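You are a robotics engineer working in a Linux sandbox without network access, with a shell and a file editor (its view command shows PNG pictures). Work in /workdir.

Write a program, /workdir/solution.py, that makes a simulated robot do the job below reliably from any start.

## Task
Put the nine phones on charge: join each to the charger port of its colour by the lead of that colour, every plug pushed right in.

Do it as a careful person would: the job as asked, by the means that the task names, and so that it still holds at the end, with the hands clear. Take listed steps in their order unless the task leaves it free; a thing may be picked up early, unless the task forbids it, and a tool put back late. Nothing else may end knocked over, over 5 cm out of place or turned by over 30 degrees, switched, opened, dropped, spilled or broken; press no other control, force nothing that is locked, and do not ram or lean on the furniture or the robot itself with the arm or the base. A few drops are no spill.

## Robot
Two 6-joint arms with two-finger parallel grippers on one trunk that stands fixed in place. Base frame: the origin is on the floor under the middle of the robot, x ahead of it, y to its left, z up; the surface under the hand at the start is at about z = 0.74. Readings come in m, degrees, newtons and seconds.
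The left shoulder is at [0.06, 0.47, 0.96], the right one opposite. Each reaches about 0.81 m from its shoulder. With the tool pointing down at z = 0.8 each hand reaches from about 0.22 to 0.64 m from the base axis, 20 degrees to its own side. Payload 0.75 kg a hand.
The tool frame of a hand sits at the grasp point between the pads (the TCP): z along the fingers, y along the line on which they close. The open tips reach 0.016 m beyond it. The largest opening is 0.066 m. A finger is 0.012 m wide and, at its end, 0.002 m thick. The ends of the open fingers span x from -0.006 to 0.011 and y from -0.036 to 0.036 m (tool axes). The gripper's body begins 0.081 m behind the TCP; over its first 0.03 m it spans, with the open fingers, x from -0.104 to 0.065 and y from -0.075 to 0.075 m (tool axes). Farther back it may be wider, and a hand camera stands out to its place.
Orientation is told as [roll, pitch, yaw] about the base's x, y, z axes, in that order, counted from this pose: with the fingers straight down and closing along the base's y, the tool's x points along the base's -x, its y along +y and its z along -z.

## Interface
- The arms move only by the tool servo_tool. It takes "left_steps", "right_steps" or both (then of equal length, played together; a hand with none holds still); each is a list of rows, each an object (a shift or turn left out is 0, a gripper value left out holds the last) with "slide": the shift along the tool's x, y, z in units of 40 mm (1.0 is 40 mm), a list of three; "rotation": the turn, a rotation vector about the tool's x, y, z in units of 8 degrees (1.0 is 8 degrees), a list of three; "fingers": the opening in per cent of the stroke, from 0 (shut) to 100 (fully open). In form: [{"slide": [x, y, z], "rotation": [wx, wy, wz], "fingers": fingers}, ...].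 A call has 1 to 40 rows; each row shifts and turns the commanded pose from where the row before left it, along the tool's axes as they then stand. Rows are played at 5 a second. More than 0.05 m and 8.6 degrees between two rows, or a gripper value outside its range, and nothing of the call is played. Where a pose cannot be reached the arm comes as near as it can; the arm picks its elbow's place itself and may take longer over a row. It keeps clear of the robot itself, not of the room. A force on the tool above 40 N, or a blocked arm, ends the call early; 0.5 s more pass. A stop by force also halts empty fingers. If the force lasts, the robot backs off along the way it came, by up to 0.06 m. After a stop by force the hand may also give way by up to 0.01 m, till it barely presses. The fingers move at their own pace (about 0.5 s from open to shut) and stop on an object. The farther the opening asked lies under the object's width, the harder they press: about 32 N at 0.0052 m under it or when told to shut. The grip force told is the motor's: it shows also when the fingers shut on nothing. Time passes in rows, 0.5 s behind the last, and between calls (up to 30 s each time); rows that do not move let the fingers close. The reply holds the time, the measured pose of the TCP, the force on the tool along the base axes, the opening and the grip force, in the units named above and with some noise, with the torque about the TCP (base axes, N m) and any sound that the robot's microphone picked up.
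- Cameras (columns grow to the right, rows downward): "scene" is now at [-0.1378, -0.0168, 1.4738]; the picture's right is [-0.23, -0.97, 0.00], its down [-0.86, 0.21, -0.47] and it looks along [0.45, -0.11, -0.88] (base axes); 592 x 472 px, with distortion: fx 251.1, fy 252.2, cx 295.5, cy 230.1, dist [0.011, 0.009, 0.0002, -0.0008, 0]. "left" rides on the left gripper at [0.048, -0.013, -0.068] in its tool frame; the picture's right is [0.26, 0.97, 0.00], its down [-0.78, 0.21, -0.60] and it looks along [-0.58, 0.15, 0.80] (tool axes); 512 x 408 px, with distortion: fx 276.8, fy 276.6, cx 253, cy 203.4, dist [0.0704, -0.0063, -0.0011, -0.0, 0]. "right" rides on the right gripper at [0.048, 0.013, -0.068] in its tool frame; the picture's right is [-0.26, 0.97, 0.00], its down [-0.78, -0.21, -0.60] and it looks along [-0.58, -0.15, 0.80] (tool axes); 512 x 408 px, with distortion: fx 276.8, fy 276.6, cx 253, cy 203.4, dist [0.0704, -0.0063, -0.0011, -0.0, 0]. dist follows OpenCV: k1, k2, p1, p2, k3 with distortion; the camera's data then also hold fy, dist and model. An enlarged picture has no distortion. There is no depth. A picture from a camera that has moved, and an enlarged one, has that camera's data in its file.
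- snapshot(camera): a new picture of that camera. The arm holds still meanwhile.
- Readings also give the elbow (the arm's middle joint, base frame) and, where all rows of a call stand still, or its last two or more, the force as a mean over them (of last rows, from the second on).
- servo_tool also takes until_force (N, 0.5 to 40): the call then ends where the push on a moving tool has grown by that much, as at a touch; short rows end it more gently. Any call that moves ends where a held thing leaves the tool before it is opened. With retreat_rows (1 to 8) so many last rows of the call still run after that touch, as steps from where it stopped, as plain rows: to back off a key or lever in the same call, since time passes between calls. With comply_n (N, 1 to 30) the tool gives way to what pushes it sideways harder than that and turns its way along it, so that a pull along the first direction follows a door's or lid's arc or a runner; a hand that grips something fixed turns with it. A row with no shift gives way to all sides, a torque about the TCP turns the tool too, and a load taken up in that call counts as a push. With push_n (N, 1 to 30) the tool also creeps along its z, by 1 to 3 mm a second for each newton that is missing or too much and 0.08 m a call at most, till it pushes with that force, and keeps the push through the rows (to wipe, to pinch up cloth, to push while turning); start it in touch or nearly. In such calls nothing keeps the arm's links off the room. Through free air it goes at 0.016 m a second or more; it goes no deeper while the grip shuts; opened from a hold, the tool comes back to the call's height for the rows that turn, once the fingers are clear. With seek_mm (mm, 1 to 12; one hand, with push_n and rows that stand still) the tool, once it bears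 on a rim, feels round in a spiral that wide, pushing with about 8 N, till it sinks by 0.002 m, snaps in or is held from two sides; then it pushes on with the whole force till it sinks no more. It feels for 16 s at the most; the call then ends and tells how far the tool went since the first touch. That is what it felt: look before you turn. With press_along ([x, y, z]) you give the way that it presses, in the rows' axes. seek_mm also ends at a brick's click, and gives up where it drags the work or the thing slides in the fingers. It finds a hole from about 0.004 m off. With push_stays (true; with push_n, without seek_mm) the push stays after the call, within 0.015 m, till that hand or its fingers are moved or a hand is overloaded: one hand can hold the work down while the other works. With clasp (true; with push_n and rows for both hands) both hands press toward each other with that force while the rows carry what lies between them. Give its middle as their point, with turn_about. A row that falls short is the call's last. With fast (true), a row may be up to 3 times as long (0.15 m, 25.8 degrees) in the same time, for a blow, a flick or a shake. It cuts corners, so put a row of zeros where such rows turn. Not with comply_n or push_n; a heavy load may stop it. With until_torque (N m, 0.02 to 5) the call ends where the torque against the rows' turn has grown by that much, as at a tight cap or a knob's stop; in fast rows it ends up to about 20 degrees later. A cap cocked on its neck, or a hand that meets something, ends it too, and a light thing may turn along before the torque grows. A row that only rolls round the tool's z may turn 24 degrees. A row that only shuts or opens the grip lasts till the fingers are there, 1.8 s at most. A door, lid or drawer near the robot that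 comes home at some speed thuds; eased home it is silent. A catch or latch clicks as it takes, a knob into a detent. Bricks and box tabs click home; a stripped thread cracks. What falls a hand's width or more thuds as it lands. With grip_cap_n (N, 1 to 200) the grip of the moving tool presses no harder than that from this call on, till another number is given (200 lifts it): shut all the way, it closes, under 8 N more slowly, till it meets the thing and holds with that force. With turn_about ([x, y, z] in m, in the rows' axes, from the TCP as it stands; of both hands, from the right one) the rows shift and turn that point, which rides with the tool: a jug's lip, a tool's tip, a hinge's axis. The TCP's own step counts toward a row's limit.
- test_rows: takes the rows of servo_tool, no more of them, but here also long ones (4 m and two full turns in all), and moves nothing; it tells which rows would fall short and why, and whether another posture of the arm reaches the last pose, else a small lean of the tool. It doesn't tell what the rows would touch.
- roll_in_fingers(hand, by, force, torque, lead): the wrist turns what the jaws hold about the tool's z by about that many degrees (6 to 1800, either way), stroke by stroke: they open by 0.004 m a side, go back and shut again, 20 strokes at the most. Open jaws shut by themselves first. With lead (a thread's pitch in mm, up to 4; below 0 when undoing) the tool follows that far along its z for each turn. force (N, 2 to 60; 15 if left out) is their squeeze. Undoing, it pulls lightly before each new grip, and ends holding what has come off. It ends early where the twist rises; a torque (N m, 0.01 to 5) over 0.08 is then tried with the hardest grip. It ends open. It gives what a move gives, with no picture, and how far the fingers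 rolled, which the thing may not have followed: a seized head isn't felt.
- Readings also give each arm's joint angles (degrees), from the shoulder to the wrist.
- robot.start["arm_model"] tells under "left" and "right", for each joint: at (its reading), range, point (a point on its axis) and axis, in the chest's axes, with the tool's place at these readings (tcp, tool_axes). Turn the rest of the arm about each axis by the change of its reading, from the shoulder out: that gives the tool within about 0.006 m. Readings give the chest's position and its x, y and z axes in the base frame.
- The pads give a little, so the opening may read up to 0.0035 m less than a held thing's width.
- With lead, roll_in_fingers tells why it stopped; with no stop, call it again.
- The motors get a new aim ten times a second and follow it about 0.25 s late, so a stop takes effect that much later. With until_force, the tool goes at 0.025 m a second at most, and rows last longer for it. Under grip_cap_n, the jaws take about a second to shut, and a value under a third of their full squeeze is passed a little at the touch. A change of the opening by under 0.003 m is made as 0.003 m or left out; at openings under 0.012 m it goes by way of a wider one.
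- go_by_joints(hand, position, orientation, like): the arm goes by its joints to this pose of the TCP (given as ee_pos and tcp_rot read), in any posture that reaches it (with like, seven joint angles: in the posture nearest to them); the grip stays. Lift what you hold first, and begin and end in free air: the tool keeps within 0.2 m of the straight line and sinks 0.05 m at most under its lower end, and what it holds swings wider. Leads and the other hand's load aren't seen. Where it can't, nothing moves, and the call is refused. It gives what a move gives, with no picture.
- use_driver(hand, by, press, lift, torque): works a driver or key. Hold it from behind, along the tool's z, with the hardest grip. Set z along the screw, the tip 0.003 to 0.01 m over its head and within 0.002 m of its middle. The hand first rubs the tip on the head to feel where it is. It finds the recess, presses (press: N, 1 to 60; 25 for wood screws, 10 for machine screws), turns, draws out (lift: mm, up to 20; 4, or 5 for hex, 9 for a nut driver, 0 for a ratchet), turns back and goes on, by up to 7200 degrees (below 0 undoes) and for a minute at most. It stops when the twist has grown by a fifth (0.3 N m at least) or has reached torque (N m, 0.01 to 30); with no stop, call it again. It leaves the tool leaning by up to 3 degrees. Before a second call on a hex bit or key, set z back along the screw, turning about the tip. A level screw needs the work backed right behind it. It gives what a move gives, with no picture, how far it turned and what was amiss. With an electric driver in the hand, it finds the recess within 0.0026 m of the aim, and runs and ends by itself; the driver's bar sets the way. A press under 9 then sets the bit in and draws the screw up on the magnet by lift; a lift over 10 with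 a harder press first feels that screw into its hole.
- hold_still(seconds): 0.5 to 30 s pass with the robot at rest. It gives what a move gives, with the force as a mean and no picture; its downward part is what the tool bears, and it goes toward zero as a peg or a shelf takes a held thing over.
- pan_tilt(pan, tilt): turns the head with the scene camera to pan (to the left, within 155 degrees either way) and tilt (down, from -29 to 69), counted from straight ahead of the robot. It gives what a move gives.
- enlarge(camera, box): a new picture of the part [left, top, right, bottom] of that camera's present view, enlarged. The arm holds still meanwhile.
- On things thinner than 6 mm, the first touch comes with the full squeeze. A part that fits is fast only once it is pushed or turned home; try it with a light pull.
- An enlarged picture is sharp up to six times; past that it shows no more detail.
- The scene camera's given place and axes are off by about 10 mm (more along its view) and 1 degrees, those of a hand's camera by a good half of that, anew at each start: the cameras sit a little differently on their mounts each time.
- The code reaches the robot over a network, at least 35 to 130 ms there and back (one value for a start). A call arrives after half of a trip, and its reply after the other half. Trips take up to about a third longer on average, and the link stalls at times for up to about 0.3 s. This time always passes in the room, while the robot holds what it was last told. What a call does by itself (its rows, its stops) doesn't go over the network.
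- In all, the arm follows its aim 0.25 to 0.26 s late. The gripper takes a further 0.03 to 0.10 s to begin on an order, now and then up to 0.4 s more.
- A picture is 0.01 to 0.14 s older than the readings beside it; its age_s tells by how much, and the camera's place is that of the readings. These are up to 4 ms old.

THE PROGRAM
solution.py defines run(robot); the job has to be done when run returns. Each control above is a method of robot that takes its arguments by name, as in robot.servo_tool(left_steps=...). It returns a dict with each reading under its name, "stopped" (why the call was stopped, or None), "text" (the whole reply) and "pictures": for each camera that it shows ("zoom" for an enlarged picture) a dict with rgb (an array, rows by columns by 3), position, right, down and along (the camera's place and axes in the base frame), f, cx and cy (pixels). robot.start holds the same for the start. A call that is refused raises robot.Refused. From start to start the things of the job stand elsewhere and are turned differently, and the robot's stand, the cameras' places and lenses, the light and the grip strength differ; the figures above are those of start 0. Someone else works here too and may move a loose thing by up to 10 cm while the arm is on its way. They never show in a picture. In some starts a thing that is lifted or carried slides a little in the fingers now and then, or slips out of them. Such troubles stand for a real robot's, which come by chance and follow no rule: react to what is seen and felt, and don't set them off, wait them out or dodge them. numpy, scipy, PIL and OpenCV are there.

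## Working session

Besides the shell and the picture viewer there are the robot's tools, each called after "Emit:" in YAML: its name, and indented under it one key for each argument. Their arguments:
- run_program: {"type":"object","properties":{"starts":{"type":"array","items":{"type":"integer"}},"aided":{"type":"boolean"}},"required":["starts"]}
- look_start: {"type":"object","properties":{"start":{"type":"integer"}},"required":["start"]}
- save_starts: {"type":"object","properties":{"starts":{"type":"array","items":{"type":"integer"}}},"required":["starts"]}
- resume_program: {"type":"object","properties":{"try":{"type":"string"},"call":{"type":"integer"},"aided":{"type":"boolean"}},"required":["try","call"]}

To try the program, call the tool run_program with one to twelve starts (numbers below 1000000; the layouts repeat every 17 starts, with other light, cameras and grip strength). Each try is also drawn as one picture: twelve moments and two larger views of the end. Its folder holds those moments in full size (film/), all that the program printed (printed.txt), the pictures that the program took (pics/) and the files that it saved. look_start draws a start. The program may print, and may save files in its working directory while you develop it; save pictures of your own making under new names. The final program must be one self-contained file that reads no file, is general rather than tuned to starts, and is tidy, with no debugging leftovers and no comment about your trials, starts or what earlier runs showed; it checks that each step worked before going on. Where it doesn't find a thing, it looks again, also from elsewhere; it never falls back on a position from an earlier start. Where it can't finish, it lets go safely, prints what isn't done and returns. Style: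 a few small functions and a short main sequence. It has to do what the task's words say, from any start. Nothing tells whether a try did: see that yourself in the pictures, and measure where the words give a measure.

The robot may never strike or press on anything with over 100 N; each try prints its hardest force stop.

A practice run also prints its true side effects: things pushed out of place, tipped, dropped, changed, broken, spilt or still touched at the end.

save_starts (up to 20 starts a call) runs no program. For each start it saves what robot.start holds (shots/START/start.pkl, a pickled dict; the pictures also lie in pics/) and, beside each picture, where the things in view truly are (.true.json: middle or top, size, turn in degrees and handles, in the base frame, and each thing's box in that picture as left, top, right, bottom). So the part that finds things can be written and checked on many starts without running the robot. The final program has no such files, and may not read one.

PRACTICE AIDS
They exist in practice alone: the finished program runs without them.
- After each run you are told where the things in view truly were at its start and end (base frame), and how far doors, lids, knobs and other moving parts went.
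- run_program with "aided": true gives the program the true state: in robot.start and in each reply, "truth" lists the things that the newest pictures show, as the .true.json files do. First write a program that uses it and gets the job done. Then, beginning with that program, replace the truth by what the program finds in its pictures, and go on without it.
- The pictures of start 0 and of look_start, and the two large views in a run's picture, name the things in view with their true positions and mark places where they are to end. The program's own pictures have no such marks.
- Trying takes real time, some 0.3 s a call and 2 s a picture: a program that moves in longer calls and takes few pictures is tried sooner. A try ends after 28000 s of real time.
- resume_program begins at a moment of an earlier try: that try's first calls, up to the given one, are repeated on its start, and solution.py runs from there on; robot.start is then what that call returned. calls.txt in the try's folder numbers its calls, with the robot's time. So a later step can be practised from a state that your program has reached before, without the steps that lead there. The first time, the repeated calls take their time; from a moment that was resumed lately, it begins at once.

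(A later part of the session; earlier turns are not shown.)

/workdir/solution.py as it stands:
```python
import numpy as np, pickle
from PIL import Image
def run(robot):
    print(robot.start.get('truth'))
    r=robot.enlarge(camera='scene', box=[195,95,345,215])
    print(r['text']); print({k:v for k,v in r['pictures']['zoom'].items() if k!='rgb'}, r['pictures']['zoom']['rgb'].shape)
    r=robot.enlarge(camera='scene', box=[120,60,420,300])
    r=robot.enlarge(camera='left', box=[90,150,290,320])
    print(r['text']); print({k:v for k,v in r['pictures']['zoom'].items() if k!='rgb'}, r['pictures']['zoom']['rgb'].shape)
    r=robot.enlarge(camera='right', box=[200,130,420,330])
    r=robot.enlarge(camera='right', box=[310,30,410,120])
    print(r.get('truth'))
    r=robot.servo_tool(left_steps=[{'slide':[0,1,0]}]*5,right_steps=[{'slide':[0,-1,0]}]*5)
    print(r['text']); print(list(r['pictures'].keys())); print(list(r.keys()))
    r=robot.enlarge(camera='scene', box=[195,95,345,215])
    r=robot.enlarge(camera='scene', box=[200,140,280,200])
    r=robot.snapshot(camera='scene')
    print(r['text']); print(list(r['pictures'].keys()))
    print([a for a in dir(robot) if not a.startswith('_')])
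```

View /workdir/tmp/a.png

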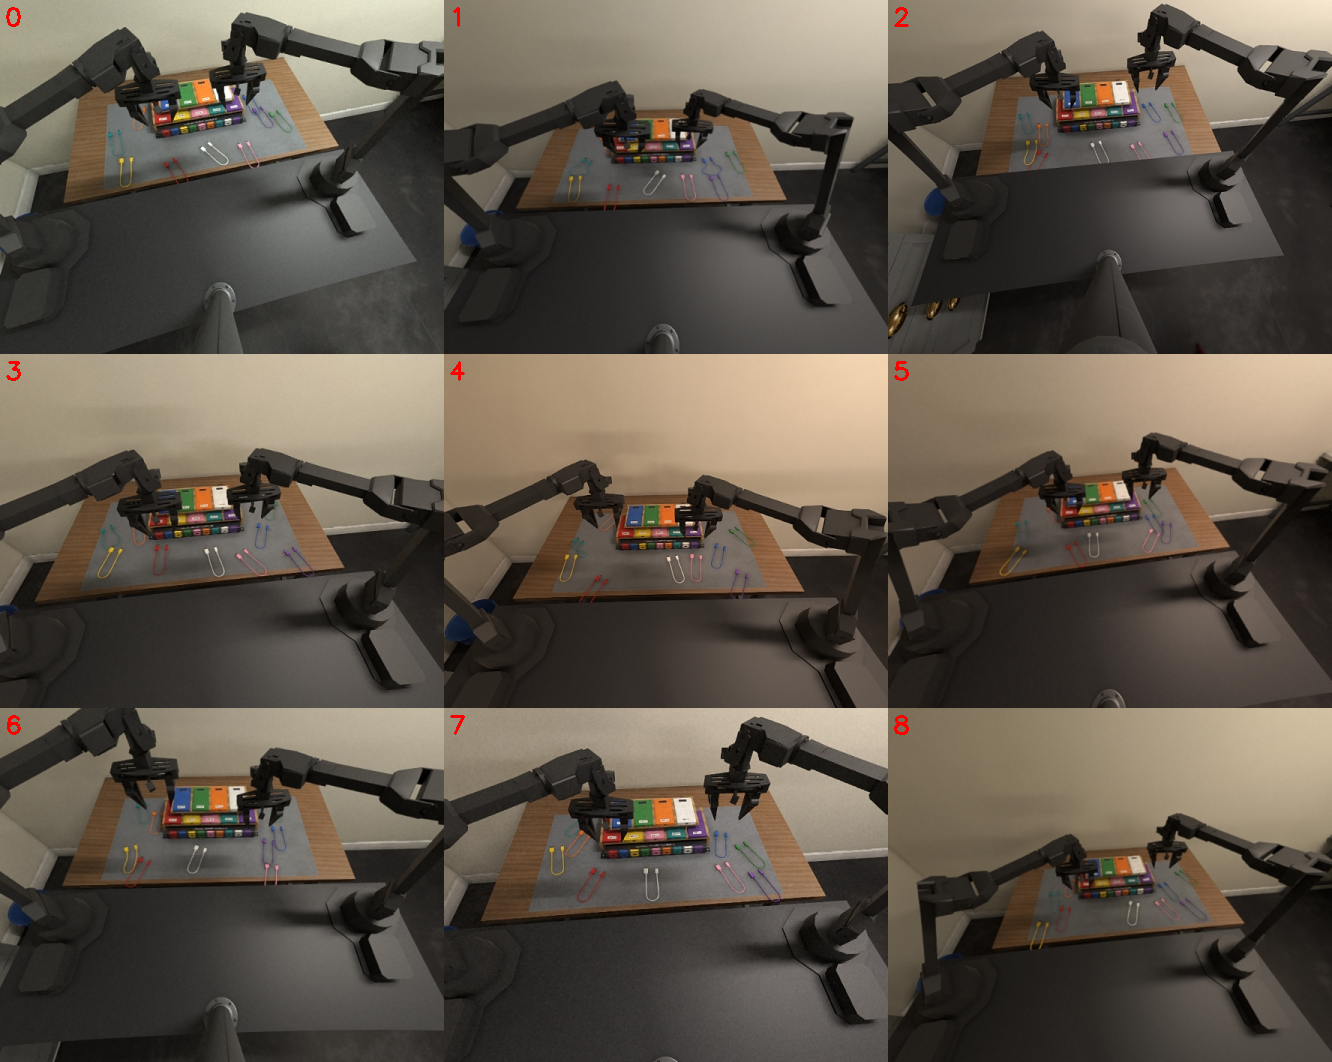

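View /workdir/tmp/b.png

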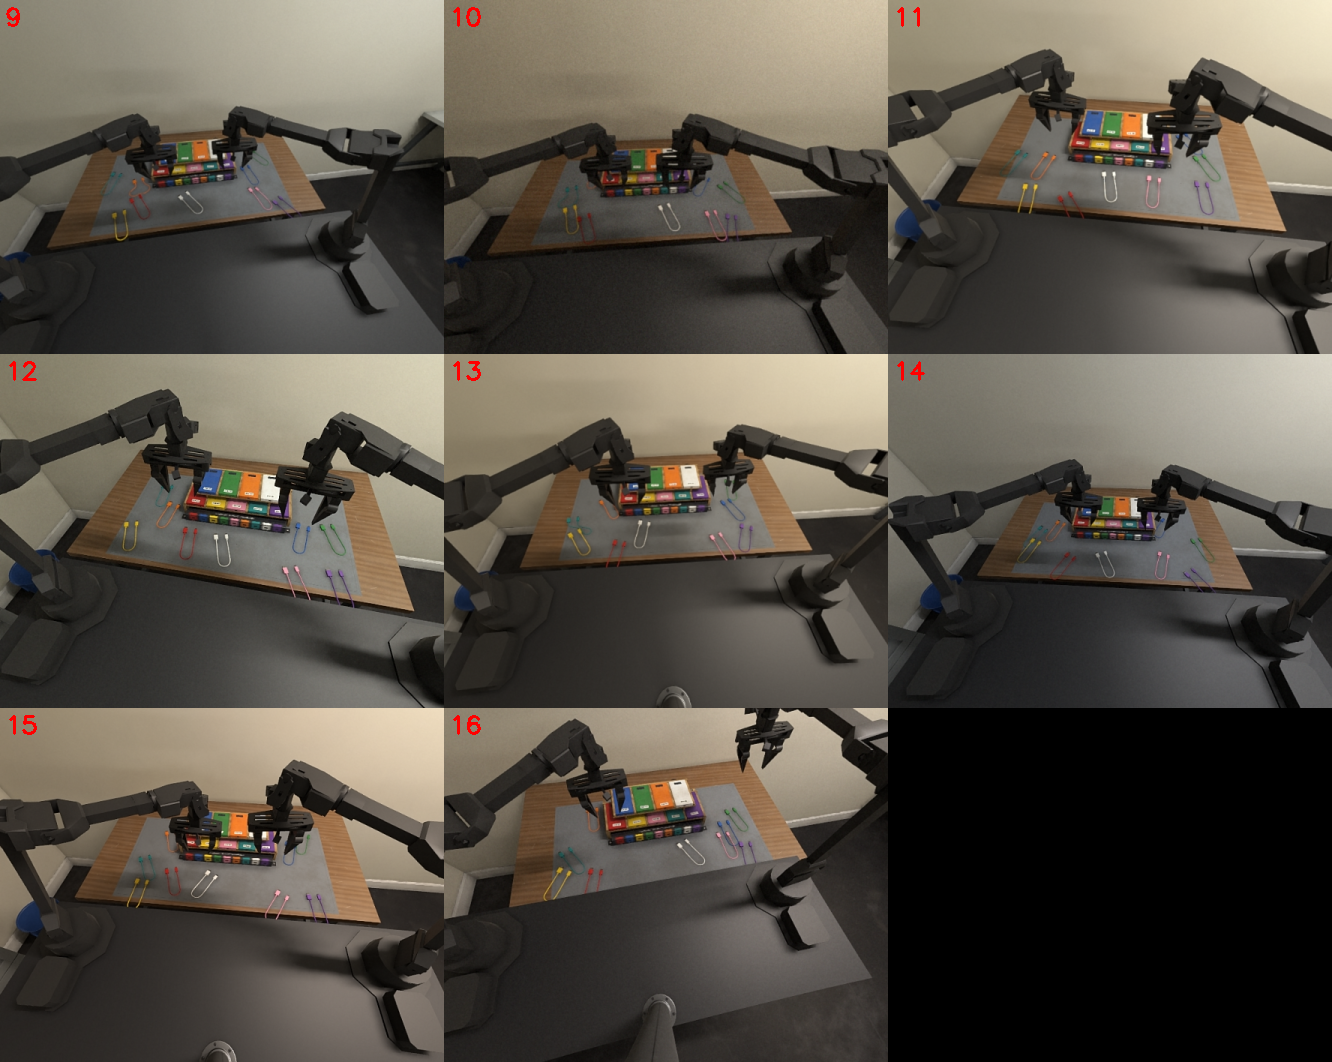

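```bash
cd /workdir; mkdir -p dev; cat > dev/tools.py <<'EOF'
import json, numpy as np, cv2
def load(path):
    path=path.replace('.png','').replace('.json','')
    d=json.load(open(path+'.json'))
    for k in ('position','right','down','along','dist'):
        if k in d: d[k]=np.array(d[k],float)
    d['rgb']=cv2.imread(path+'.png')[:,:,::-1].copy()
    return d
def ray(p,uv):
    uv=np.array(uv,float).reshape(-1,2)
    if 'dist' in p:
        K=np.array([[p['f'],0,p['cx']],[0,p['fy'],p['cy']],[0,0,1]])
        n=cv2.undistortPoints(uv[:,None],K,p['dist'])[:,0]
    else: n=(uv-[p['cx'],p['cy']])/p['f']
    return n[:,:1]*p['right']+n[:,1:]*p['down']+p['along']
def onz(p,uv,z):
    r=ray(p,uv); return p['position']+r*((z-p['position'][2])/r[:,2:])
def onx(p,uv,x):
    r=ray(p,uv); return p['position']+r*((x-p['position'][0])/r[:,:1])
def montage(paths,out,cols=3,scale=1.0,rot=False):
    ims=[]
    for q in paths:
        im=cv2.imread(q) if isinstance(q,str) else q
        if rot: im=im[::-1,::-1].copy()
        if scale!=1: im=cv2.resize(im,None,fx=scale,fy=scale,interpolation=cv2.INTER_AREA)
        if isinstance(q,str): cv2.putText(im,q.split('/')[-1][:-4],(3,12),0,0.4,(0,255,255),1)
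        ims.append(im)
    H=max(i.shape[0] for i in ims); W=max(i.shape[1] for i in ims)
    rows=(len(ims)+cols-1)//cols
    M=np.zeros((rows*H,cols*W,3),np.uint8)
    for k,im in enumerate(ims):
        M[k//cols*H:k//cols*H+im.shape[0],k%cols*W:k%cols*W+im.shape[1]]=im
    cv2.imwrite(out,M)
EOF
python3 -c "
import sys; sys.path.insert(0,'dev')
from tools import *
np.set_printoptions(precision=4,suppress=True)
p=load('runs/002_start0/pics/007_zoom')
print(onz(p,[[75,352],[507,272],[295,407],[492,391]],0.74))
x=onz(p,[[75,352],[507,272]],0.74)[:,0].mean()
print(onx(p,[[105,331],[153,323],[476,263]],x))
s=load('runs/002_start0/pics/009_scene')
for z in (0.80,0.833): print(onz(s,[[0,289],[470,205],[555,347]],z))
print(onz(s,[[85,271],[452,196],[378,75]],0.74))
"
cat > dev/base.py <<'EOF'
import numpy as np, pickle, time
from scipy.spatial.transform import Rotation as Rot
np.set_printoptions(precision=4,suppress=True,linewidth=160)
R0=np.diag([-1.,1.,-1.])
def rpy(r,p,y): return Rot.from_euler('xyz',[r,p,y],degrees=True).as_matrix()@R0
class Arm:
    def __init__(s,robot,side):
        s.robot,s.side=robot,side; s.r=robot.start
        s.cp,s.cR=s.pos.copy(),s.R.copy()
    @property
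    def pos(s): return np.array(s.r[s.side+'_ee_pos'])
    @property
    def R(s): return rpy(*s.r[s.side+'_tcp_rot'])
    @property
    def force(s): return np.array(s.r[s.side+'_contact_force'])
    def rows(s,p,R,step=0.03,turn=7,fingers=None,n=None):
        rv=Rot.from_matrix(s.cR.T@R).as_rotvec()
        n=n or max(1,int(np.ceil(max(np.linalg.norm(p-s.cp)/step,np.degrees(np.linalg.norm(rv))/turn))))
        rows=[];d=(np.array(p)-s.cp)/n; Rk=s.cR
        for k in range(n):
            row={'slide':(Rk.T@d/0.04).tolist(),'rotation':(np.degrees(rv)/n/8).tolist()}
            if fingers is not None: row['fingers']=fingers
            rows.append(row); Rk=Rk@Rot.from_rotvec(rv/n).as_matrix()
        s.cp,s.cR=np.array(p,float),R
        return rows
    def go(s,p,R=None,step=0.03,turn=7,fingers=None,n=None,**kw):
        rows=s.rows(np.array(p,float),s.cR if R is None else R,step,turn,fingers,n)
        for k in range(0,len(rows),40):
            s.r=s.robot.servo_tool(**{s.side+'_steps':rows[k:k+40]},**kw)
        return s.r
    def show(s,tag=''):
        e=np.degrees(Rot.from_matrix(s.R@s.cR.T).as_rotvec())
        print(tag,s.side,'t',s.r['time'],'pos',s.pos,'err mm',np.round((s.pos-s.cp)*1000,1),'rot err',np.round(e,1),'F',s.force,'w',s.r[s.side+'_width'],s.r[s.side+'_gripper_force'],'q',s.r[s.side+'_joint angles'],s.r['stopped'])
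EOF
cat > dev/e1.py <<'EOF'
def run(robot):
    L=Arm(robot,'left'); Rr=Arm(robot,'right')
    Rr.go([0.33,-0.42,1.02],rpy(0,0,0)); Rr.show()
    names=set()
    def snap(side):
        r=robot.snapshot(camera=side)
        print([t['name'] for t in r.get('truth',[])])
        for t in r.get('truth',[]):
            if t['name'] not in names and 'plug' not in t['name'] and 'lead' not in t['name']: print(t); names.add(t['name'])
    t0=time.time()
    for p,o in [([0.36,0.07,0.95],(0,-20,0)),([0.38,0.07,0.86],(0,-30,0)),([0.42,0.10,0.80],(0,-30,0)),([0.42,0.0,0.80],(0,-30,0)),([0.42,-0.10,0.80],(0,-30,0)),([0.42,-0.2,0.80],(0,-30,0)),([0.42,-0.1,0.88],(0,-30,0)),([0.42,0.05,0.88],(0,-30,0))]:
        L.go(p,rpy(*o)); L.show(); print(time.time()-t0); snap('left'); print(time.time()-t0)
        robot.enlarge(camera='left',box=[170,150,400,334])
        print(time.time()-t0)
    r=robot.enlarge(camera='scene', box=[195,95,345,215])
    r=robot.snapshot(camera='scene')
EOF
cat dev/base.py dev/e1.py > solution.py
```

```text
[[ 0.4929  0.1363  0.74  ]
 [ 0.4922 -0.2797  0.74  ]
 [ 0.3845 -0.0497  0.74  ]
 [ 0.3598 -0.2261  0.74  ]]
[[ 0.4926  0.1033  0.761 ]
 [ 0.4926  0.0599  0.7598]
 [ 0.4926 -0.2471  0.7602]]
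[[ 0.2219  0.6935  0.8   ]
 [ 0.1655 -0.662   0.8   ]
 [-0.2429 -0.6299  0.8   ]]
[[ 0.2043  0.6587  0.833 ]
 [ 0.1506 -0.6304  0.833 ]
 [-0.2378 -0.5999  0.833 ]]
[[ 0.2538  0.5393  0.74  ]
 [ 0.2414 -0.6793  0.74  ]
 [ 0.9695 -0.6972  0.74  ]]
```

Emit:
run_program:
  starts: [0]
  aided: true

```text
start 0: the program ran to its end; ended at 16 s after 27 calls; force stops 0; side effects: none; picture: runs/003_start0/film.png
truly, at the start (base frame, m): red charging lead middle [0.26, 0.075, 0.742]; red large plug middle [0.326, 0.123, 0.744], turned -69.0 degrees; red small plug middle [0.34, 0.083, 0.743], turned -69.0 degrees; blue charging lead middle [0.573, -0.361, 0.742]; blue large plug middle [0.65, -0.334, 0.744], turned -86.0 degrees; blue small plug middle [0.651, -0.376, 0.743], turned -86.0 degrees; yellow charging lead middle [0.312, 0.298, 0.742]; yellow large plug middle [0.392, 0.316, 0.744], turned -92.0 degrees; yellow small plug middle [0.388, 0.274, 0.743], turned -92.0 degrees; green charging lead middle [0.425, -0.475, 0.742]; green large plug middle [0.497, -0.435, 0.744], turned -76.0 degrees; green small plug middle [0.505, -0.476, 0.743], turned -76.0 degrees; pink charging lead middle [0.272, -0.255, 0.742]; pink large plug middle [0.347, -0.224, 0.744], turned -82.0 degrees; pink small plug middle [0.351, -0.265, 0.743], turned -82.0 degrees; orange charging lead middle [0.614, 0.234, 0.742]
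truly, at the end (base frame, m): red charging lead middle [0.26, 0.075, 0.742]; red large plug middle [0.326, 0.123, 0.744], turned -69.0 degrees; red small plug middle [0.34, 0.083, 0.743], turned -69.0 degrees; blue charging lead middle [0.573, -0.361, 0.742]; blue large plug middle [0.65, -0.334, 0.744], turned -86.0 degrees; blue small plug middle [0.651, -0.376, 0.743], turned -86.0 degrees; yellow charging lead middle [0.312, 0.298, 0.742]; yellow large plug middle [0.392, 0.316, 0.744], turned -92.0 degrees; yellow small plug middle [0.388, 0.274, 0.743], turned -92.0 degrees; green charging lead middle [0.425, -0.475, 0.742]; green large plug middle [0.497, -0.435, 0.744], turned -76.0 degrees; green small plug middle [0.505, -0.476, 0.743], turned -76.0 degrees; pink charging lead middle [0.272, -0.255, 0.742]; pink large plug middle [0.347, -0.224, 0.744], turned -82.0 degrees; pink small plug middle [0.351, -0.265, 0.743], turned -82.0 degrees; orange charging lead middle [0.614, 0.234, 0.742]
l plug', 'yellow charging lead', 'yellow large plug', 'yellow small plug', 'green charging lead', 'green large plug', 'green small plug', 'pink charging lead', 'pink large plug', 'pink small plug', 'orange charging lead']
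9.6631920337677
10.291791200637817
 left t 10.5 pos [ 0.4207 -0.071   0.8007] err mm [ 0.7 29.   0.7] rot err [0.2 0.2 0.4] F [-6.3 11.7  2. ] w 0.0659 0.1 q [64.2, 70.9, 0.0, 24.3, -28.0, 73.2, 70.0] None
11.75713062286377
['red charging lead', 'red large plug', 'red small plug', 'blue charging lead', 'blue large plug', 'blue small plug', 'yellow charging lead', 'yellow large plug', 'yellow small plug', 'green charging lead', 'green large plug', 'green small plug', 'pink charging lead', 'pink large plug', 'pink small plug', 'orange charging lead']
12.715928316116333
13.38174557685852
 left t 11.6 pos [ 0.4207 -0.071   0.801 ] err mm [  0.7 129.    1. ] rot err [0.2 0.2 0.5] F [-5.7 13.5  2.1] w 0.0659 0.1 q [64.2, 71.0, 0.0, 24.1, -28.0, 73.3, 70.0] None
14.451238870620728
['red charging lead', 'red large plug', 'red small plug', 'blue charging lead', 'blue large plug', 'blue small plug', 'yellow charging lead', 'yellow large plug', 'yellow small plug', 'green charging lead', 'green large plug', 'green small plug', 'pink charging lead', 'pink large plug', 'pink small plug', 'orange charging lead']
15.229540348052979
15.950602293014526
 left t 13.4 pos [0.4175 0.0273 0.8696] err mm [ -2.5 127.3 -10.4] rot err [0.3 0.6 0.1] F [  5.8 -11.   -1.8] w 0.0659 0.0 q [59.7, 39.2, 0.0, 72.6, -30.6, 56.7, 74.2] None
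17.479658365249634
['red charging lead', 'red large plug', 'red small plug', 'blue charging lead', 'blue large plug', 'blue small plug', 'yellow charging lead', 'yellow large plug', 'yellow small plug', 'green charging lead', 'green large plug', 'green small plug', 'pink charging lead', 'pink large plug', 'pink small plug', 'orange charging lead']
18.393948554992676
19.061981201171875
 left t 15.5 pos [0.4178 0.1765 0.8739] err mm [ -2.2 126.5  -6.1] rot err [-0.3  0.6  0.3] F [ 4.8 -5.8 -3.2] w 0.0659 0.1 q [48.5, 18.3, 0.0, 108.3, -35.9, 38.6, 74.2] None
20.49246311187744
['red charging lead', 'red large plug', 'red small plug', 'blue charging lead', 'blue large plug', 'blue small plug', 'yellow charging lead', 'yellow large plug', 'yellow small plug', 'green charging lead', 'green large plug', 'green small plug', 'pink charging lead', 'pink large plug', 'pink small plug', 'orange charging lead']
21.379822254180908
21.973979234695435
```

```bash
cd /workdir; grep -v "^\[" runs/003_start0/printed.txt | cut -c1-220 | grep " t "; ls runs/003_start0/pics/*.png | tr '\n' ' '; python3 -c "
import sys; sys.path.insert(0,'dev')
from tools import *
import glob
f=sorted(glob.glob('runs/003_start0/pics/*_left.png'))[1:]
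montage(f[:6],'tmp/a.png',3,rot=True)
f=sorted(glob.glob('runs/003_start0/pics/*_zoom.png'))
montage(f[2:5]+f[6:9],'tmp/b.png',3,rot=True)
"
```

```text
 right t 2.4 pos [ 0.3314 -0.418   1.0189] err mm [ 1.4  2.  -1.1] rot err [ 0.5  0.5 -0.2] F [6.7 1.6 3. ] w 0.0659 0.1 q [10.4, -14.7, 0.0, 113.6, 0.6, 81.5, 10.4] None
 left t 4.0 pos [0.3571 0.0667 0.9569] err mm [-2.9 -3.3  6.9] rot err [-0.7  0.1 -0.5] F [-0.2 -1.1  2.9] w 0.0659 0.1 q [60.2, 22.5, 0.0, 81.0, -18.2, 66.8, 65.5] None
 left t 5.7 pos [0.3822 0.0693 0.867 ] err mm [ 2.2 -0.7  7. ] rot err [-0.7  0.1  0.4] F [ 1.1 -1.3  2.2] w 0.0659 0.0 q [60.9, 29.3, 0.0, 91.2, -34.9, 49.1, 82.3] None
 left t 7.1 pos [0.4205 0.0956 0.8071] err mm [ 0.5 -4.4  7.1] rot err [-0.7 -0.1  0.1] F [ 1.2 -0.8  2.6] w 0.0659 0.1 q [55.0, 35.4, 0.0, 93.9, -40.0, 39.0, 84.4] None
 left t 8.8 pos [0.4196 0.0022 0.8015] err mm [-0.4  2.2  1.5] rot err [-0.1  0.2  0.4] F [-5.2 10.   1.9] w 0.0659 0.1 q [60.9, 49.6, 0.0, 66.9, -33.0, 52.9, 79.1] None
 left t 10.5 pos [ 0.4207 -0.071   0.8007] err mm [ 0.7 29.   0.7] rot err [0.2 0.2 0.4] F [-6.3 11.7  2. ] w 0.0659 0.1 q [64.2, 70.9, 0.0, 24.3, -28.0, 73.2, 70.0] None
 left t 11.6 pos [ 0.4207 -0.071   0.801 ] err mm [  0.7 129.    1. ] rot err [0.2 0.2 0.5] F [-5.7 13.5  2.1] w 0.0659 0.1 q [64.2, 71.0, 0.0, 24.1, -28.0, 73.3, 70.0] None
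 left t 13.4 pos [0.4175 0.0273 0.8696] err mm [ -2.5 127.3 -10.4] rot err [0.3 0.6 0.1] F [  5.8 -11.   -1.8] w 0.0659 0.0 q [59.7, 39.2, 0.0, 72.6, -30.6, 56.7, 74.2] None
 left t 15.5 pos [0.4178 0.1765 0.8739] err mm [ -2.2 126.5  -6.1] rot err [-0.3  0.6  0.3] F [ 4.8 -5.8 -3.2] w 0.0659 0.1 q [48.5, 18.3, 0.0, 108.3, -35.9, 38.6, 74.2] None
runs/003_start0/pics/000_left.png runs/003_start0/pics/000_right.png runs/003_start0/pics/000_scene.png runs/003_start0/pics/003_left.png runs/003_start0/pics/004_zoom.png runs/003_start0/pics/007_left.png runs/003_start0/pics/008_zoom.png runs/003_start0/pics/010_left.png runs/003_start0/pics/011_zoom.png runs/003_start0/pics/013_left.png runs/003_start0/pics/014_zoom.png runs/003_start0/pics/016_left.png runs/003_start0/pics/017_zoom.png runs/003_start0/pics/020_left.png runs/003_start0/pics/021_zoom.png runs/003_start0/pics/023_left.png runs/003_start0/pics/024_zoom.png runs/003_start0/pics/026_left.png runs/003_start0/pics/027_zoom.png runs/003_start0/pics/029_zoom.png runs/003_start0/pics/030_scene.png 
```

View /workdir/tmp/a.png

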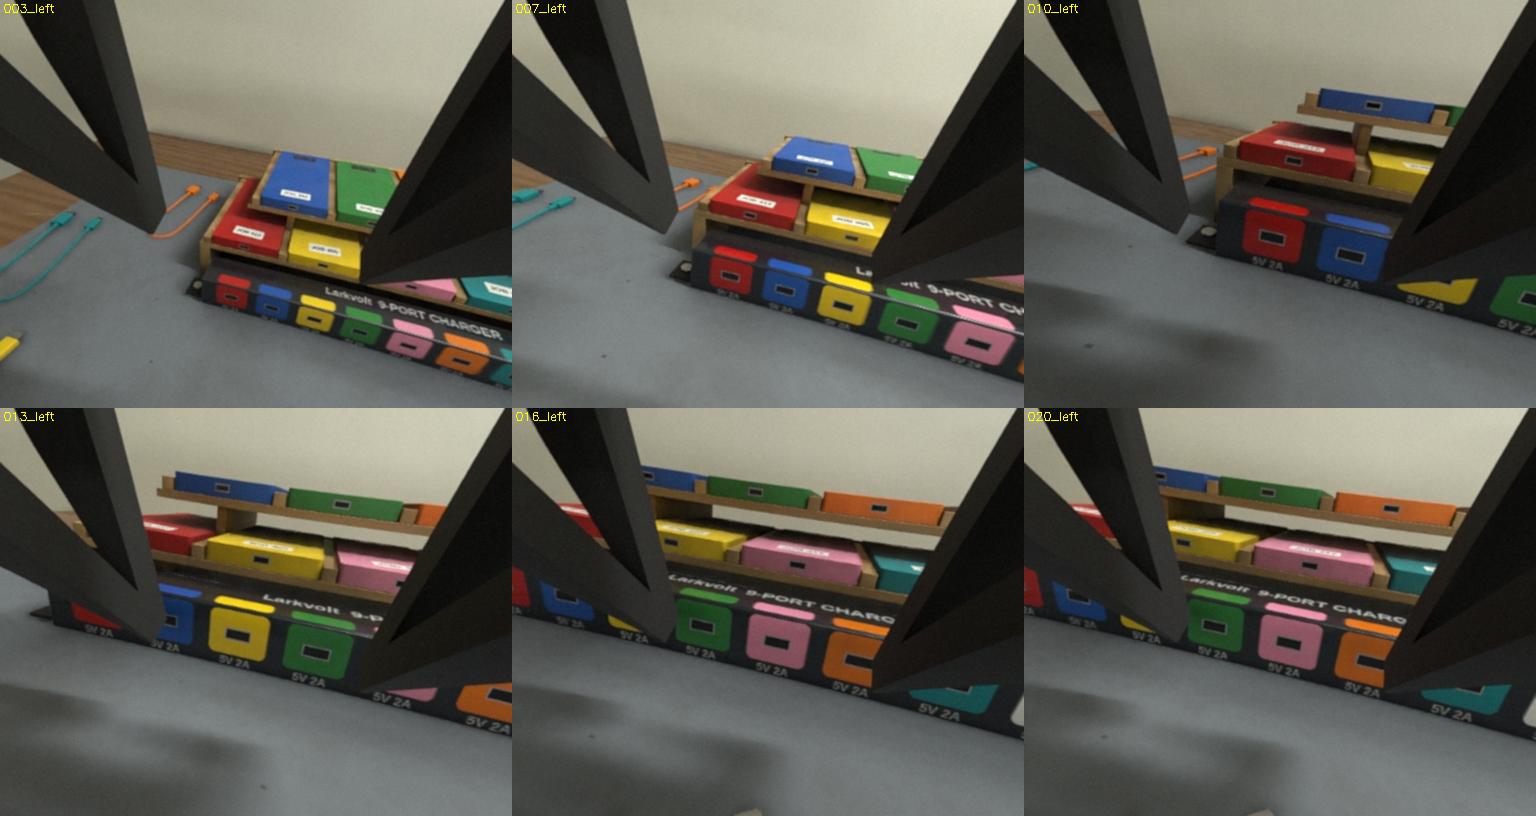

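View /workdir/tmp/b.png

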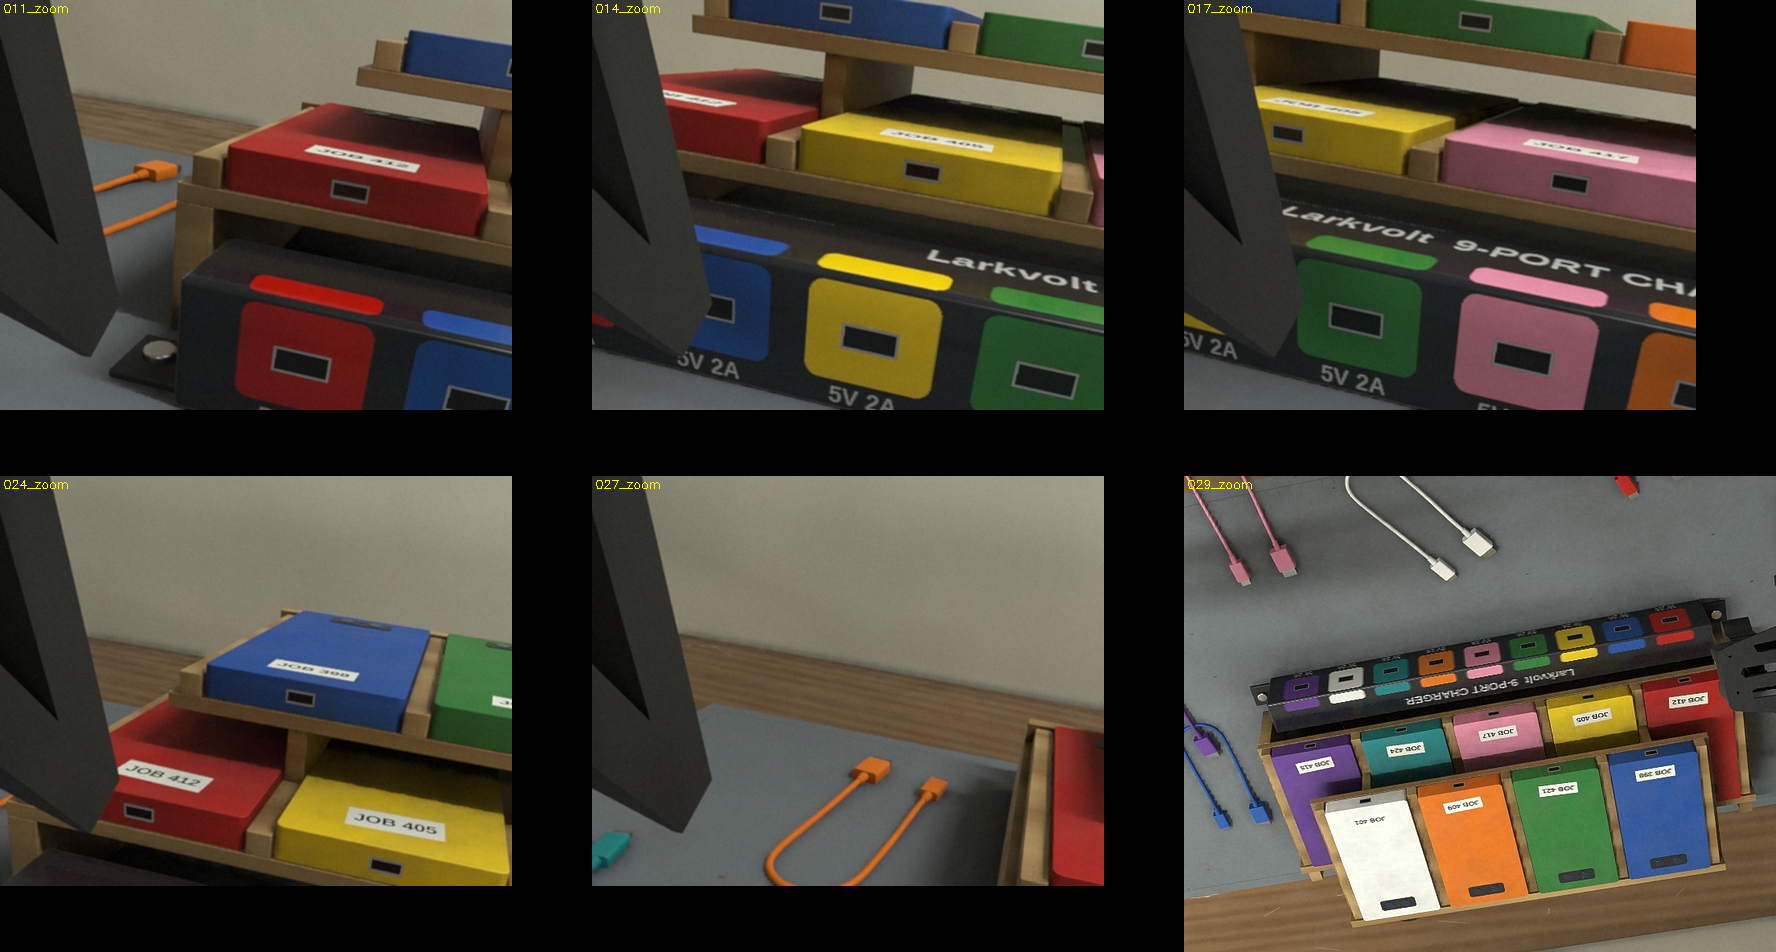

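```bash
cd /workdir; cat > dev/e2.py <<'EOF'
def run(robot):
    L=Arm(robot,'left'); Rr=Arm(robot,'right')
    Rr.go([0.33,-0.25,0.90],rpy(0,-20,60)); Rr.show()
    T={t['name']:t for t in robot.start['truth']}
    t=T['red large plug']; c=np.array(t['centre']); yaw=t['yaw']+90
    d=np.array([np.cos(np.radians(yaw)),np.sin(np.radians(yaw)),0])
    R=rpy(0,-30,yaw)
    tip=c-0.003*d; tip[2]=0.74
    p=tip-R[:,2]*0.016
    L.go(p+[0,0,0.06],R,fingers=55); L.show()
    robot.snapshot(camera='left')
    L.go(p+[0,0,0.02],R); L.show()
    robot.snapshot(camera='left')
    r=L.go(p+[0,0,-0.015],R,step=0.004,until_force=4); L.show(); print(r['text'])
    robot.snapshot(camera='left')
    robot.enlarge(camera='left',box=[170,100,340,236])
    r=robot.servo_tool(left_steps=[{'fingers':0}]); L.r=r; L.show()
    robot.snapshot(camera='left')
    robot.enlarge(camera='left',box=[170,100,340,236])
    robot.enlarge(camera='scene', box=[170,140,320,260])
    L.cp=L.pos
    for dz in (0.02,0.04,0.06,0.08):
        r=L.go(L.cp+[0,0,dz],R); L.show()
        print([t for t in r['truth'] if 'red' in t['name']])
        robot.enlarge(camera='scene', box=[150,120,320,260])
        robot.snapshot(camera='right')
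    robot.snapshot(camera='left')
    robot.enlarge(camera='left',box=[200,120,300,200])
    r=L.go([0.44,0.10,0.78],rpy(0,-30,0)); L.show()
    print([t for t in r['truth'] if 'red' in t['name']])
    robot.enlarge(camera='scene', box=[150,120,320,260])
    robot.snapshot(camera='right')
    robot.snapshot(camera='left')
    robot.enlarge(camera='left',box=[170,100,340,236])
EOF
cat dev/base.py dev/e2.py > solution.py
```

```text
(no output)
```

Emit:
run_program:
  starts: [0]
  aided: true

```text
start 0: the program ran to its end; ended at 19 s after 31 calls; force stops 0; side effects: ch red lead a is still touched; picture: runs/004_start0/film.png
truly, at the start (base frame, m): red charging lead middle [0.26, 0.075, 0.742]; red large plug middle [0.326, 0.123, 0.744], turned -69.0 degrees; red small plug middle [0.34, 0.083, 0.743], turned -69.0 degrees; blue charging lead middle [0.573, -0.361, 0.742]; blue large plug middle [0.65, -0.334, 0.744], turned -86.0 degrees; blue small plug middle [0.651, -0.376, 0.743], turned -86.0 degrees; yellow charging lead middle [0.312, 0.298, 0.742]; yellow large plug middle [0.392, 0.316, 0.744], turned -92.0 degrees; yellow small plug middle [0.388, 0.274, 0.743], turned -92.0 degrees; green charging lead middle [0.425, -0.475, 0.742]; green large plug middle [0.497, -0.435, 0.744], turned -76.0 degrees; green small plug middle [0.505, -0.476, 0.743], turned -76.0 degrees; pink charging lead middle [0.272, -0.255, 0.742]; pink large plug middle [0.347, -0.224, 0.744], turned -82.0 degrees; pink small plug middle [0.351, -0.265, 0.743], turned -82.0 degrees; orange charging lead middle [0.614, 0.234, 0.742]
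truly, at the end (base frame, m): red charging lead middle [0.351, 0.117, 0.75]; red large plug middle [0.447, 0.096, 0.769], turned -92.0 degrees; red small plug middle [0.329, 0.031, 0.743], turned -173.0 degrees; yellow charging lead middle [0.312, 0.298, 0.742]; yellow large plug middle [0.392, 0.316, 0.744], turned -92.0 degrees; yellow small plug middle [0.388, 0.274, 0.743], turned -92.0 degrees; green charging lead middle [0.425, -0.475, 0.742]; green large plug middle [0.497, -0.435, 0.744], turned -76.0 degrees; green small plug middle [0.505, -0.476, 0.743], turned -76.0 degrees; pink charging lead middle [0.272, -0.255, 0.742]; pink large plug middle [0.347, -0.224, 0.744], turned -82.0 degrees; pink small plug middle [0.351, -0.265, 0.743], turned -82.0 degrees; orange charging lead middle [0.614, 0.234, 0.742]; orange large plug middle [0.696, 0.243, 0.744], turned -99.0 degrees; orange small plug middle [0.687, 0.202, 0.743], turned -99.0 degrees; teal charging lead middle [0.477, 0.338, 0.742]
.3 -4.7] w 0.0151 32.2 q [67.0, 29.9, 0.0, 103.3, -38.6, 52.9, 113.3] None
[{'name': 'red charging lead', 'centre': [0.261, 0.079, 0.767], 'corners': [[0.214, 0.08, 0.765], [0.224, 0.053, 0.756], [0.325, 0.078, 0.746], [0.311, 0.114, 0.8]], 'top_z': 0.8}, {'name': 'red large plug', 'centre': [0.328, 0.12, 0.8], 'size': [0.016, 0.008, 0.039], 'yaw': -72.0, 'tilt': 91, 'foot_top_z': [0.795, 0.804]}, {'name': 'red small plug', 'centre': [0.34, 0.083, 0.745], 'size': [0.012, 0.007, 0.034], 'yaw': -70.0, 'tilt': 85, 'foot_top_z': [0.739, 0.75]}]
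 left t 13.8 pos [0.3159 0.1236 0.8686] err mm [-1.4  6.4 -9.2] rot err [0.9 0.2 0.3] F [ 1.1  0.2 -5.3] w 0.0149 31.5 q [67.0, 23.0, 0.0, 101.7, -35.1, 60.4, 107.1] None
[{'name': 'red charging lead', 'centre': [0.267, 0.081, 0.807], 'corners': [[0.223, 0.081, 0.813], [0.231, 0.057, 0.797], [0.329, 0.079, 0.756], [0.311, 0.118, 0.857]], 'top_z': 0.857}, {'name': 'red large plug', 'centre': [0.328, 0.124, 0.857], 'size': [0.016, 0.008, 0.039], 'yaw': -71.0, 'tilt': 91, 'foot_top_z': [0.853, 0.862]}, {'name': 'red small plug', 'centre': [0.343, 0.084, 0.749], 'size': [0.012, 0.007, 0.034], 'yaw': -81.0, 'tilt': 64, 'foot_top_z': [0.737, 0.761]}]
 left t 15.2 pos [0.3165 0.1225 0.9481] err mm [-0.8  5.3 -9.7] rot err [0.9 0.3 0.5] F [ 0.2  0.1 -4.5] w 0.0149 32.1 q [67.0, 16.3, 0.0, 95.3, -31.8, 71.5, 99.2] None
[{'name': 'red charging lead', 'centre': [0.274, 0.089, 0.857], 'corners': [[0.238, 0.09, 0.866], [0.244, 0.076, 0.842], [0.324, 0.081, 0.769], [0.312, 0.117, 0.936]], 'top_z': 0.936}, {'name': 'red large plug', 'centre': [0.329, 0.123, 0.937], 'size': [0.016, 0.008, 0.039], 'yaw': -70.0, 'tilt': 92, 'foot_top_z': [0.932, 0.942]}, {'name': 'red small plug', 'centre': [0.334, 0.083, 0.756], 'size': [0.012, 0.007, 0.034], 'yaw': -126.0, 'tilt': 37, 'foot_top_z': [0.738, 0.773]}]
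 left t 18.0 pos [0.4361 0.1014 0.7817] err mm [-3.9  1.4  1.7] rot err [0.1 0.3 0.3] F [-5.2  5.4  2.3] w 0.0149 32.2 q [53.1, 39.5, 0.0, 91.9, -41.0, 37.4, 84.2] None
[{'name': 'red charging lead', 'centre': [0.356, 0.13, 0.791], 'corners': [[0.336, 0.165, 0.815], [0.324, 0.083, 0.77], [0.428, 0.097, 0.769], [0.361, 0.171, 0.799]], 'top_z': 0.816}, {'name': 'red large plug', 'centre': [0.447, 0.096, 0.77], 'size': [0.016, 0.008, 0.039], 'yaw': -92.0, 'tilt': 91, 'foot_top_z': [0.765, 0.774]}, {'name': 'red small plug', 'centre': [0.327, 0.076, 0.756], 'size': [0.012, 0.007, 0.034], 'yaw': -145.0, 'tilt': 27, 'foot_top_z': [0.739, 0.773]}]
```

```bash
cd /workdir; grep -v "^\[" runs/004_start0/printed.txt | cut -c1-220 ; python3 -c "
import sys; sys.path.insert(0,'dev')
from tools import *
import glob
f=sorted(glob.glob('runs/004_start0/pics/*.png'))[3:]
print([x[-14:] for x in f])
montage([f[i] for i in (0,1,2,3,4,5,15,16,19)],'tmp/a.png',3,rot=True)
montage([f[i] for i in (7,11,13,17,12,18)],'tmp/b.png',3)
"
```

```text
 right t 2.6 pos [ 0.331  -0.2475  0.9052] err mm [1.  2.5 5.2] rot err [ 0.6 -0.6 -0. ] F [0.3 1.2 3.9] w 0.0659 0.1 q [34.5, -3.9, 0.0, 128.7, 14.2, 37.0, -35.6] None
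 left t 5.0 pos [0.3188 0.1157 0.8199] err mm [ 3.1 -3.4  6. ] rot err [-0.9 -0.3  0.3] F [ 0.5 -1.3  2.8] w 0.0359 0.1 q [66.9, 29.1, 0.0, 102.8, -38.4, 53.0, 113.3] None
 left t 6.2 pos [0.3187 0.1159 0.7793] err mm [ 3.  -3.2  5.4] rot err [-0.7 -0.3  0. ] F [0.  0.8 2.9] w 0.0359 0.1 q [67.0, 34.4, 0.0, 103.1, -41.5, 48.8, 118.0] None
 left t 8.5 pos [0.3181 0.1171 0.758 ] err mm [ 2.4 -2.  19.1] rot err [-0.4 -0.4 -0.2] F [-0.1  1.1  0.5] w 0.0359 0.0 q [67.1, 37.4, 0.0, 103.1, -43.4, 46.8, 120.4] stopped in row 8 (left hand): the force on the tool c
time: 8.5
left_ee_pos: [0.3181, 0.1171, 0.758]
left_tcp_rot: [-0.6, -30.2, 21.1]
left_contact_force: [-0.1, 1.1, 0.5]
left_moment: [-0.1, -0.04, -0.04]
left_width: 0.0359
left_gripper_force: 0.0
left_joint angles: [67.1, 37.4, 0.0, 103.1, -43.4, 46.8, 120.4]
left_elbow: [0.1489, 0.2589, 1.1618]
right_ee_pos: [0.33, -0.2473, 0.904]
right_tcp_rot: [0.1, -20.9, 60.1]
right_contact_force: [-1.8, 0.1, -0.3]
right_moment: [0.02, -0.03, -0.03]
right_width: 0.0659
right_gripper_force: 0.0
right_joint angles: [34.4, -3.8, 0.0, 129.0, 15.0, 36.9, -36.4]
right_elbow: [0.092, -0.4479, 1.263]
left joints allow a turn about the tool's z of: [160.0, -50.0]
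chest position: [0.0001, 0.0001, 0.9601]
chest axes: [[1.0, 0.0, 0.0], [0.0, 1.0, 0.0], [0.0, 0.0, 1.0]]
head pan, tilt: [-13.6, 62.1]
stopped in row 8 (left hand): the force on the tool changed by as much as was asked; the commanded pose now lies on the row's line, as far along as the tool got
 left t 9.8 pos [0.3173 0.1172 0.7578] err mm [ 1.6 -1.9 18.9] rot err [-0.5 -0.2 -0. ] F [ 0.2 -1.1  0.4] w 0.0151 32.2 q [67.1, 37.4, 0.0, 103.1, -43.1, 46.8, 120.3] None
 left t 11.0 pos [0.3166 0.1187 0.7725] err mm [-0.7  1.5 -5.3] rot err [-0.1  0.2 -0.1] F [ 2.1 -5.1 -5.9] w 0.0151 32.2 q [67.1, 35.2, 0.0, 103.3, -41.5, 48.6, 118.0] None
 left t 12.3 pos [0.3166 0.12   0.8119] err mm [-0.7  2.8 -5.9] rot err [ 0.2  0.2 -0.1] F [ 1.4 -4.3 -4.7] w 0.0151 32.2 q [67.0, 29.9, 0.0, 103.3, -38.6, 52.9, 113.3] None
 left t 13.8 pos [0.3159 0.1236 0.8686] err mm [-1.4  6.4 -9.2] rot err [0.9 0.2 0.3] F [ 1.1  0.2 -5.3] w 0.0149 31.5 q [67.0, 23.0, 0.0, 101.7, -35.1, 60.4, 107.1] None
 left t 15.2 pos [0.3165 0.1225 0.9481] err mm [-0.8  5.3 -9.7] rot err [0.9 0.3 0.5] F [ 0.2  0.1 -4.5] w 0.0149 32.1 q [67.0, 16.3, 0.0, 95.3, -31.8, 71.5, 99.2] None
 left t 18.0 pos [0.4361 0.1014 0.7817] err mm [-3.9  1.4  1.7] rot err [0.1 0.3 0.3] F [-5.2  5.4  2.3] w 0.0149 32.2 q [53.1, 39.5, 0.0, 91.9, -41.0, 37.4, 84.2] None
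['s/004_left.png', 's/006_left.png', 's/008_left.png', 's/009_zoom.png', 's/011_left.png', 's/012_zoom.png', 's/013_zoom.png', 's/016_zoom.png', '/017_right.png', 's/019_zoom.png', '/020_right.png', 's/022_zoom.png', '/023_right.png', 's/026_zoom.png', '/027_right.png', 's/028_left.png', 's/029_zoom.png', 's/031_zoom.png', '/032_right.png', 's/033_left.png', 's/034_zoom.png']
```

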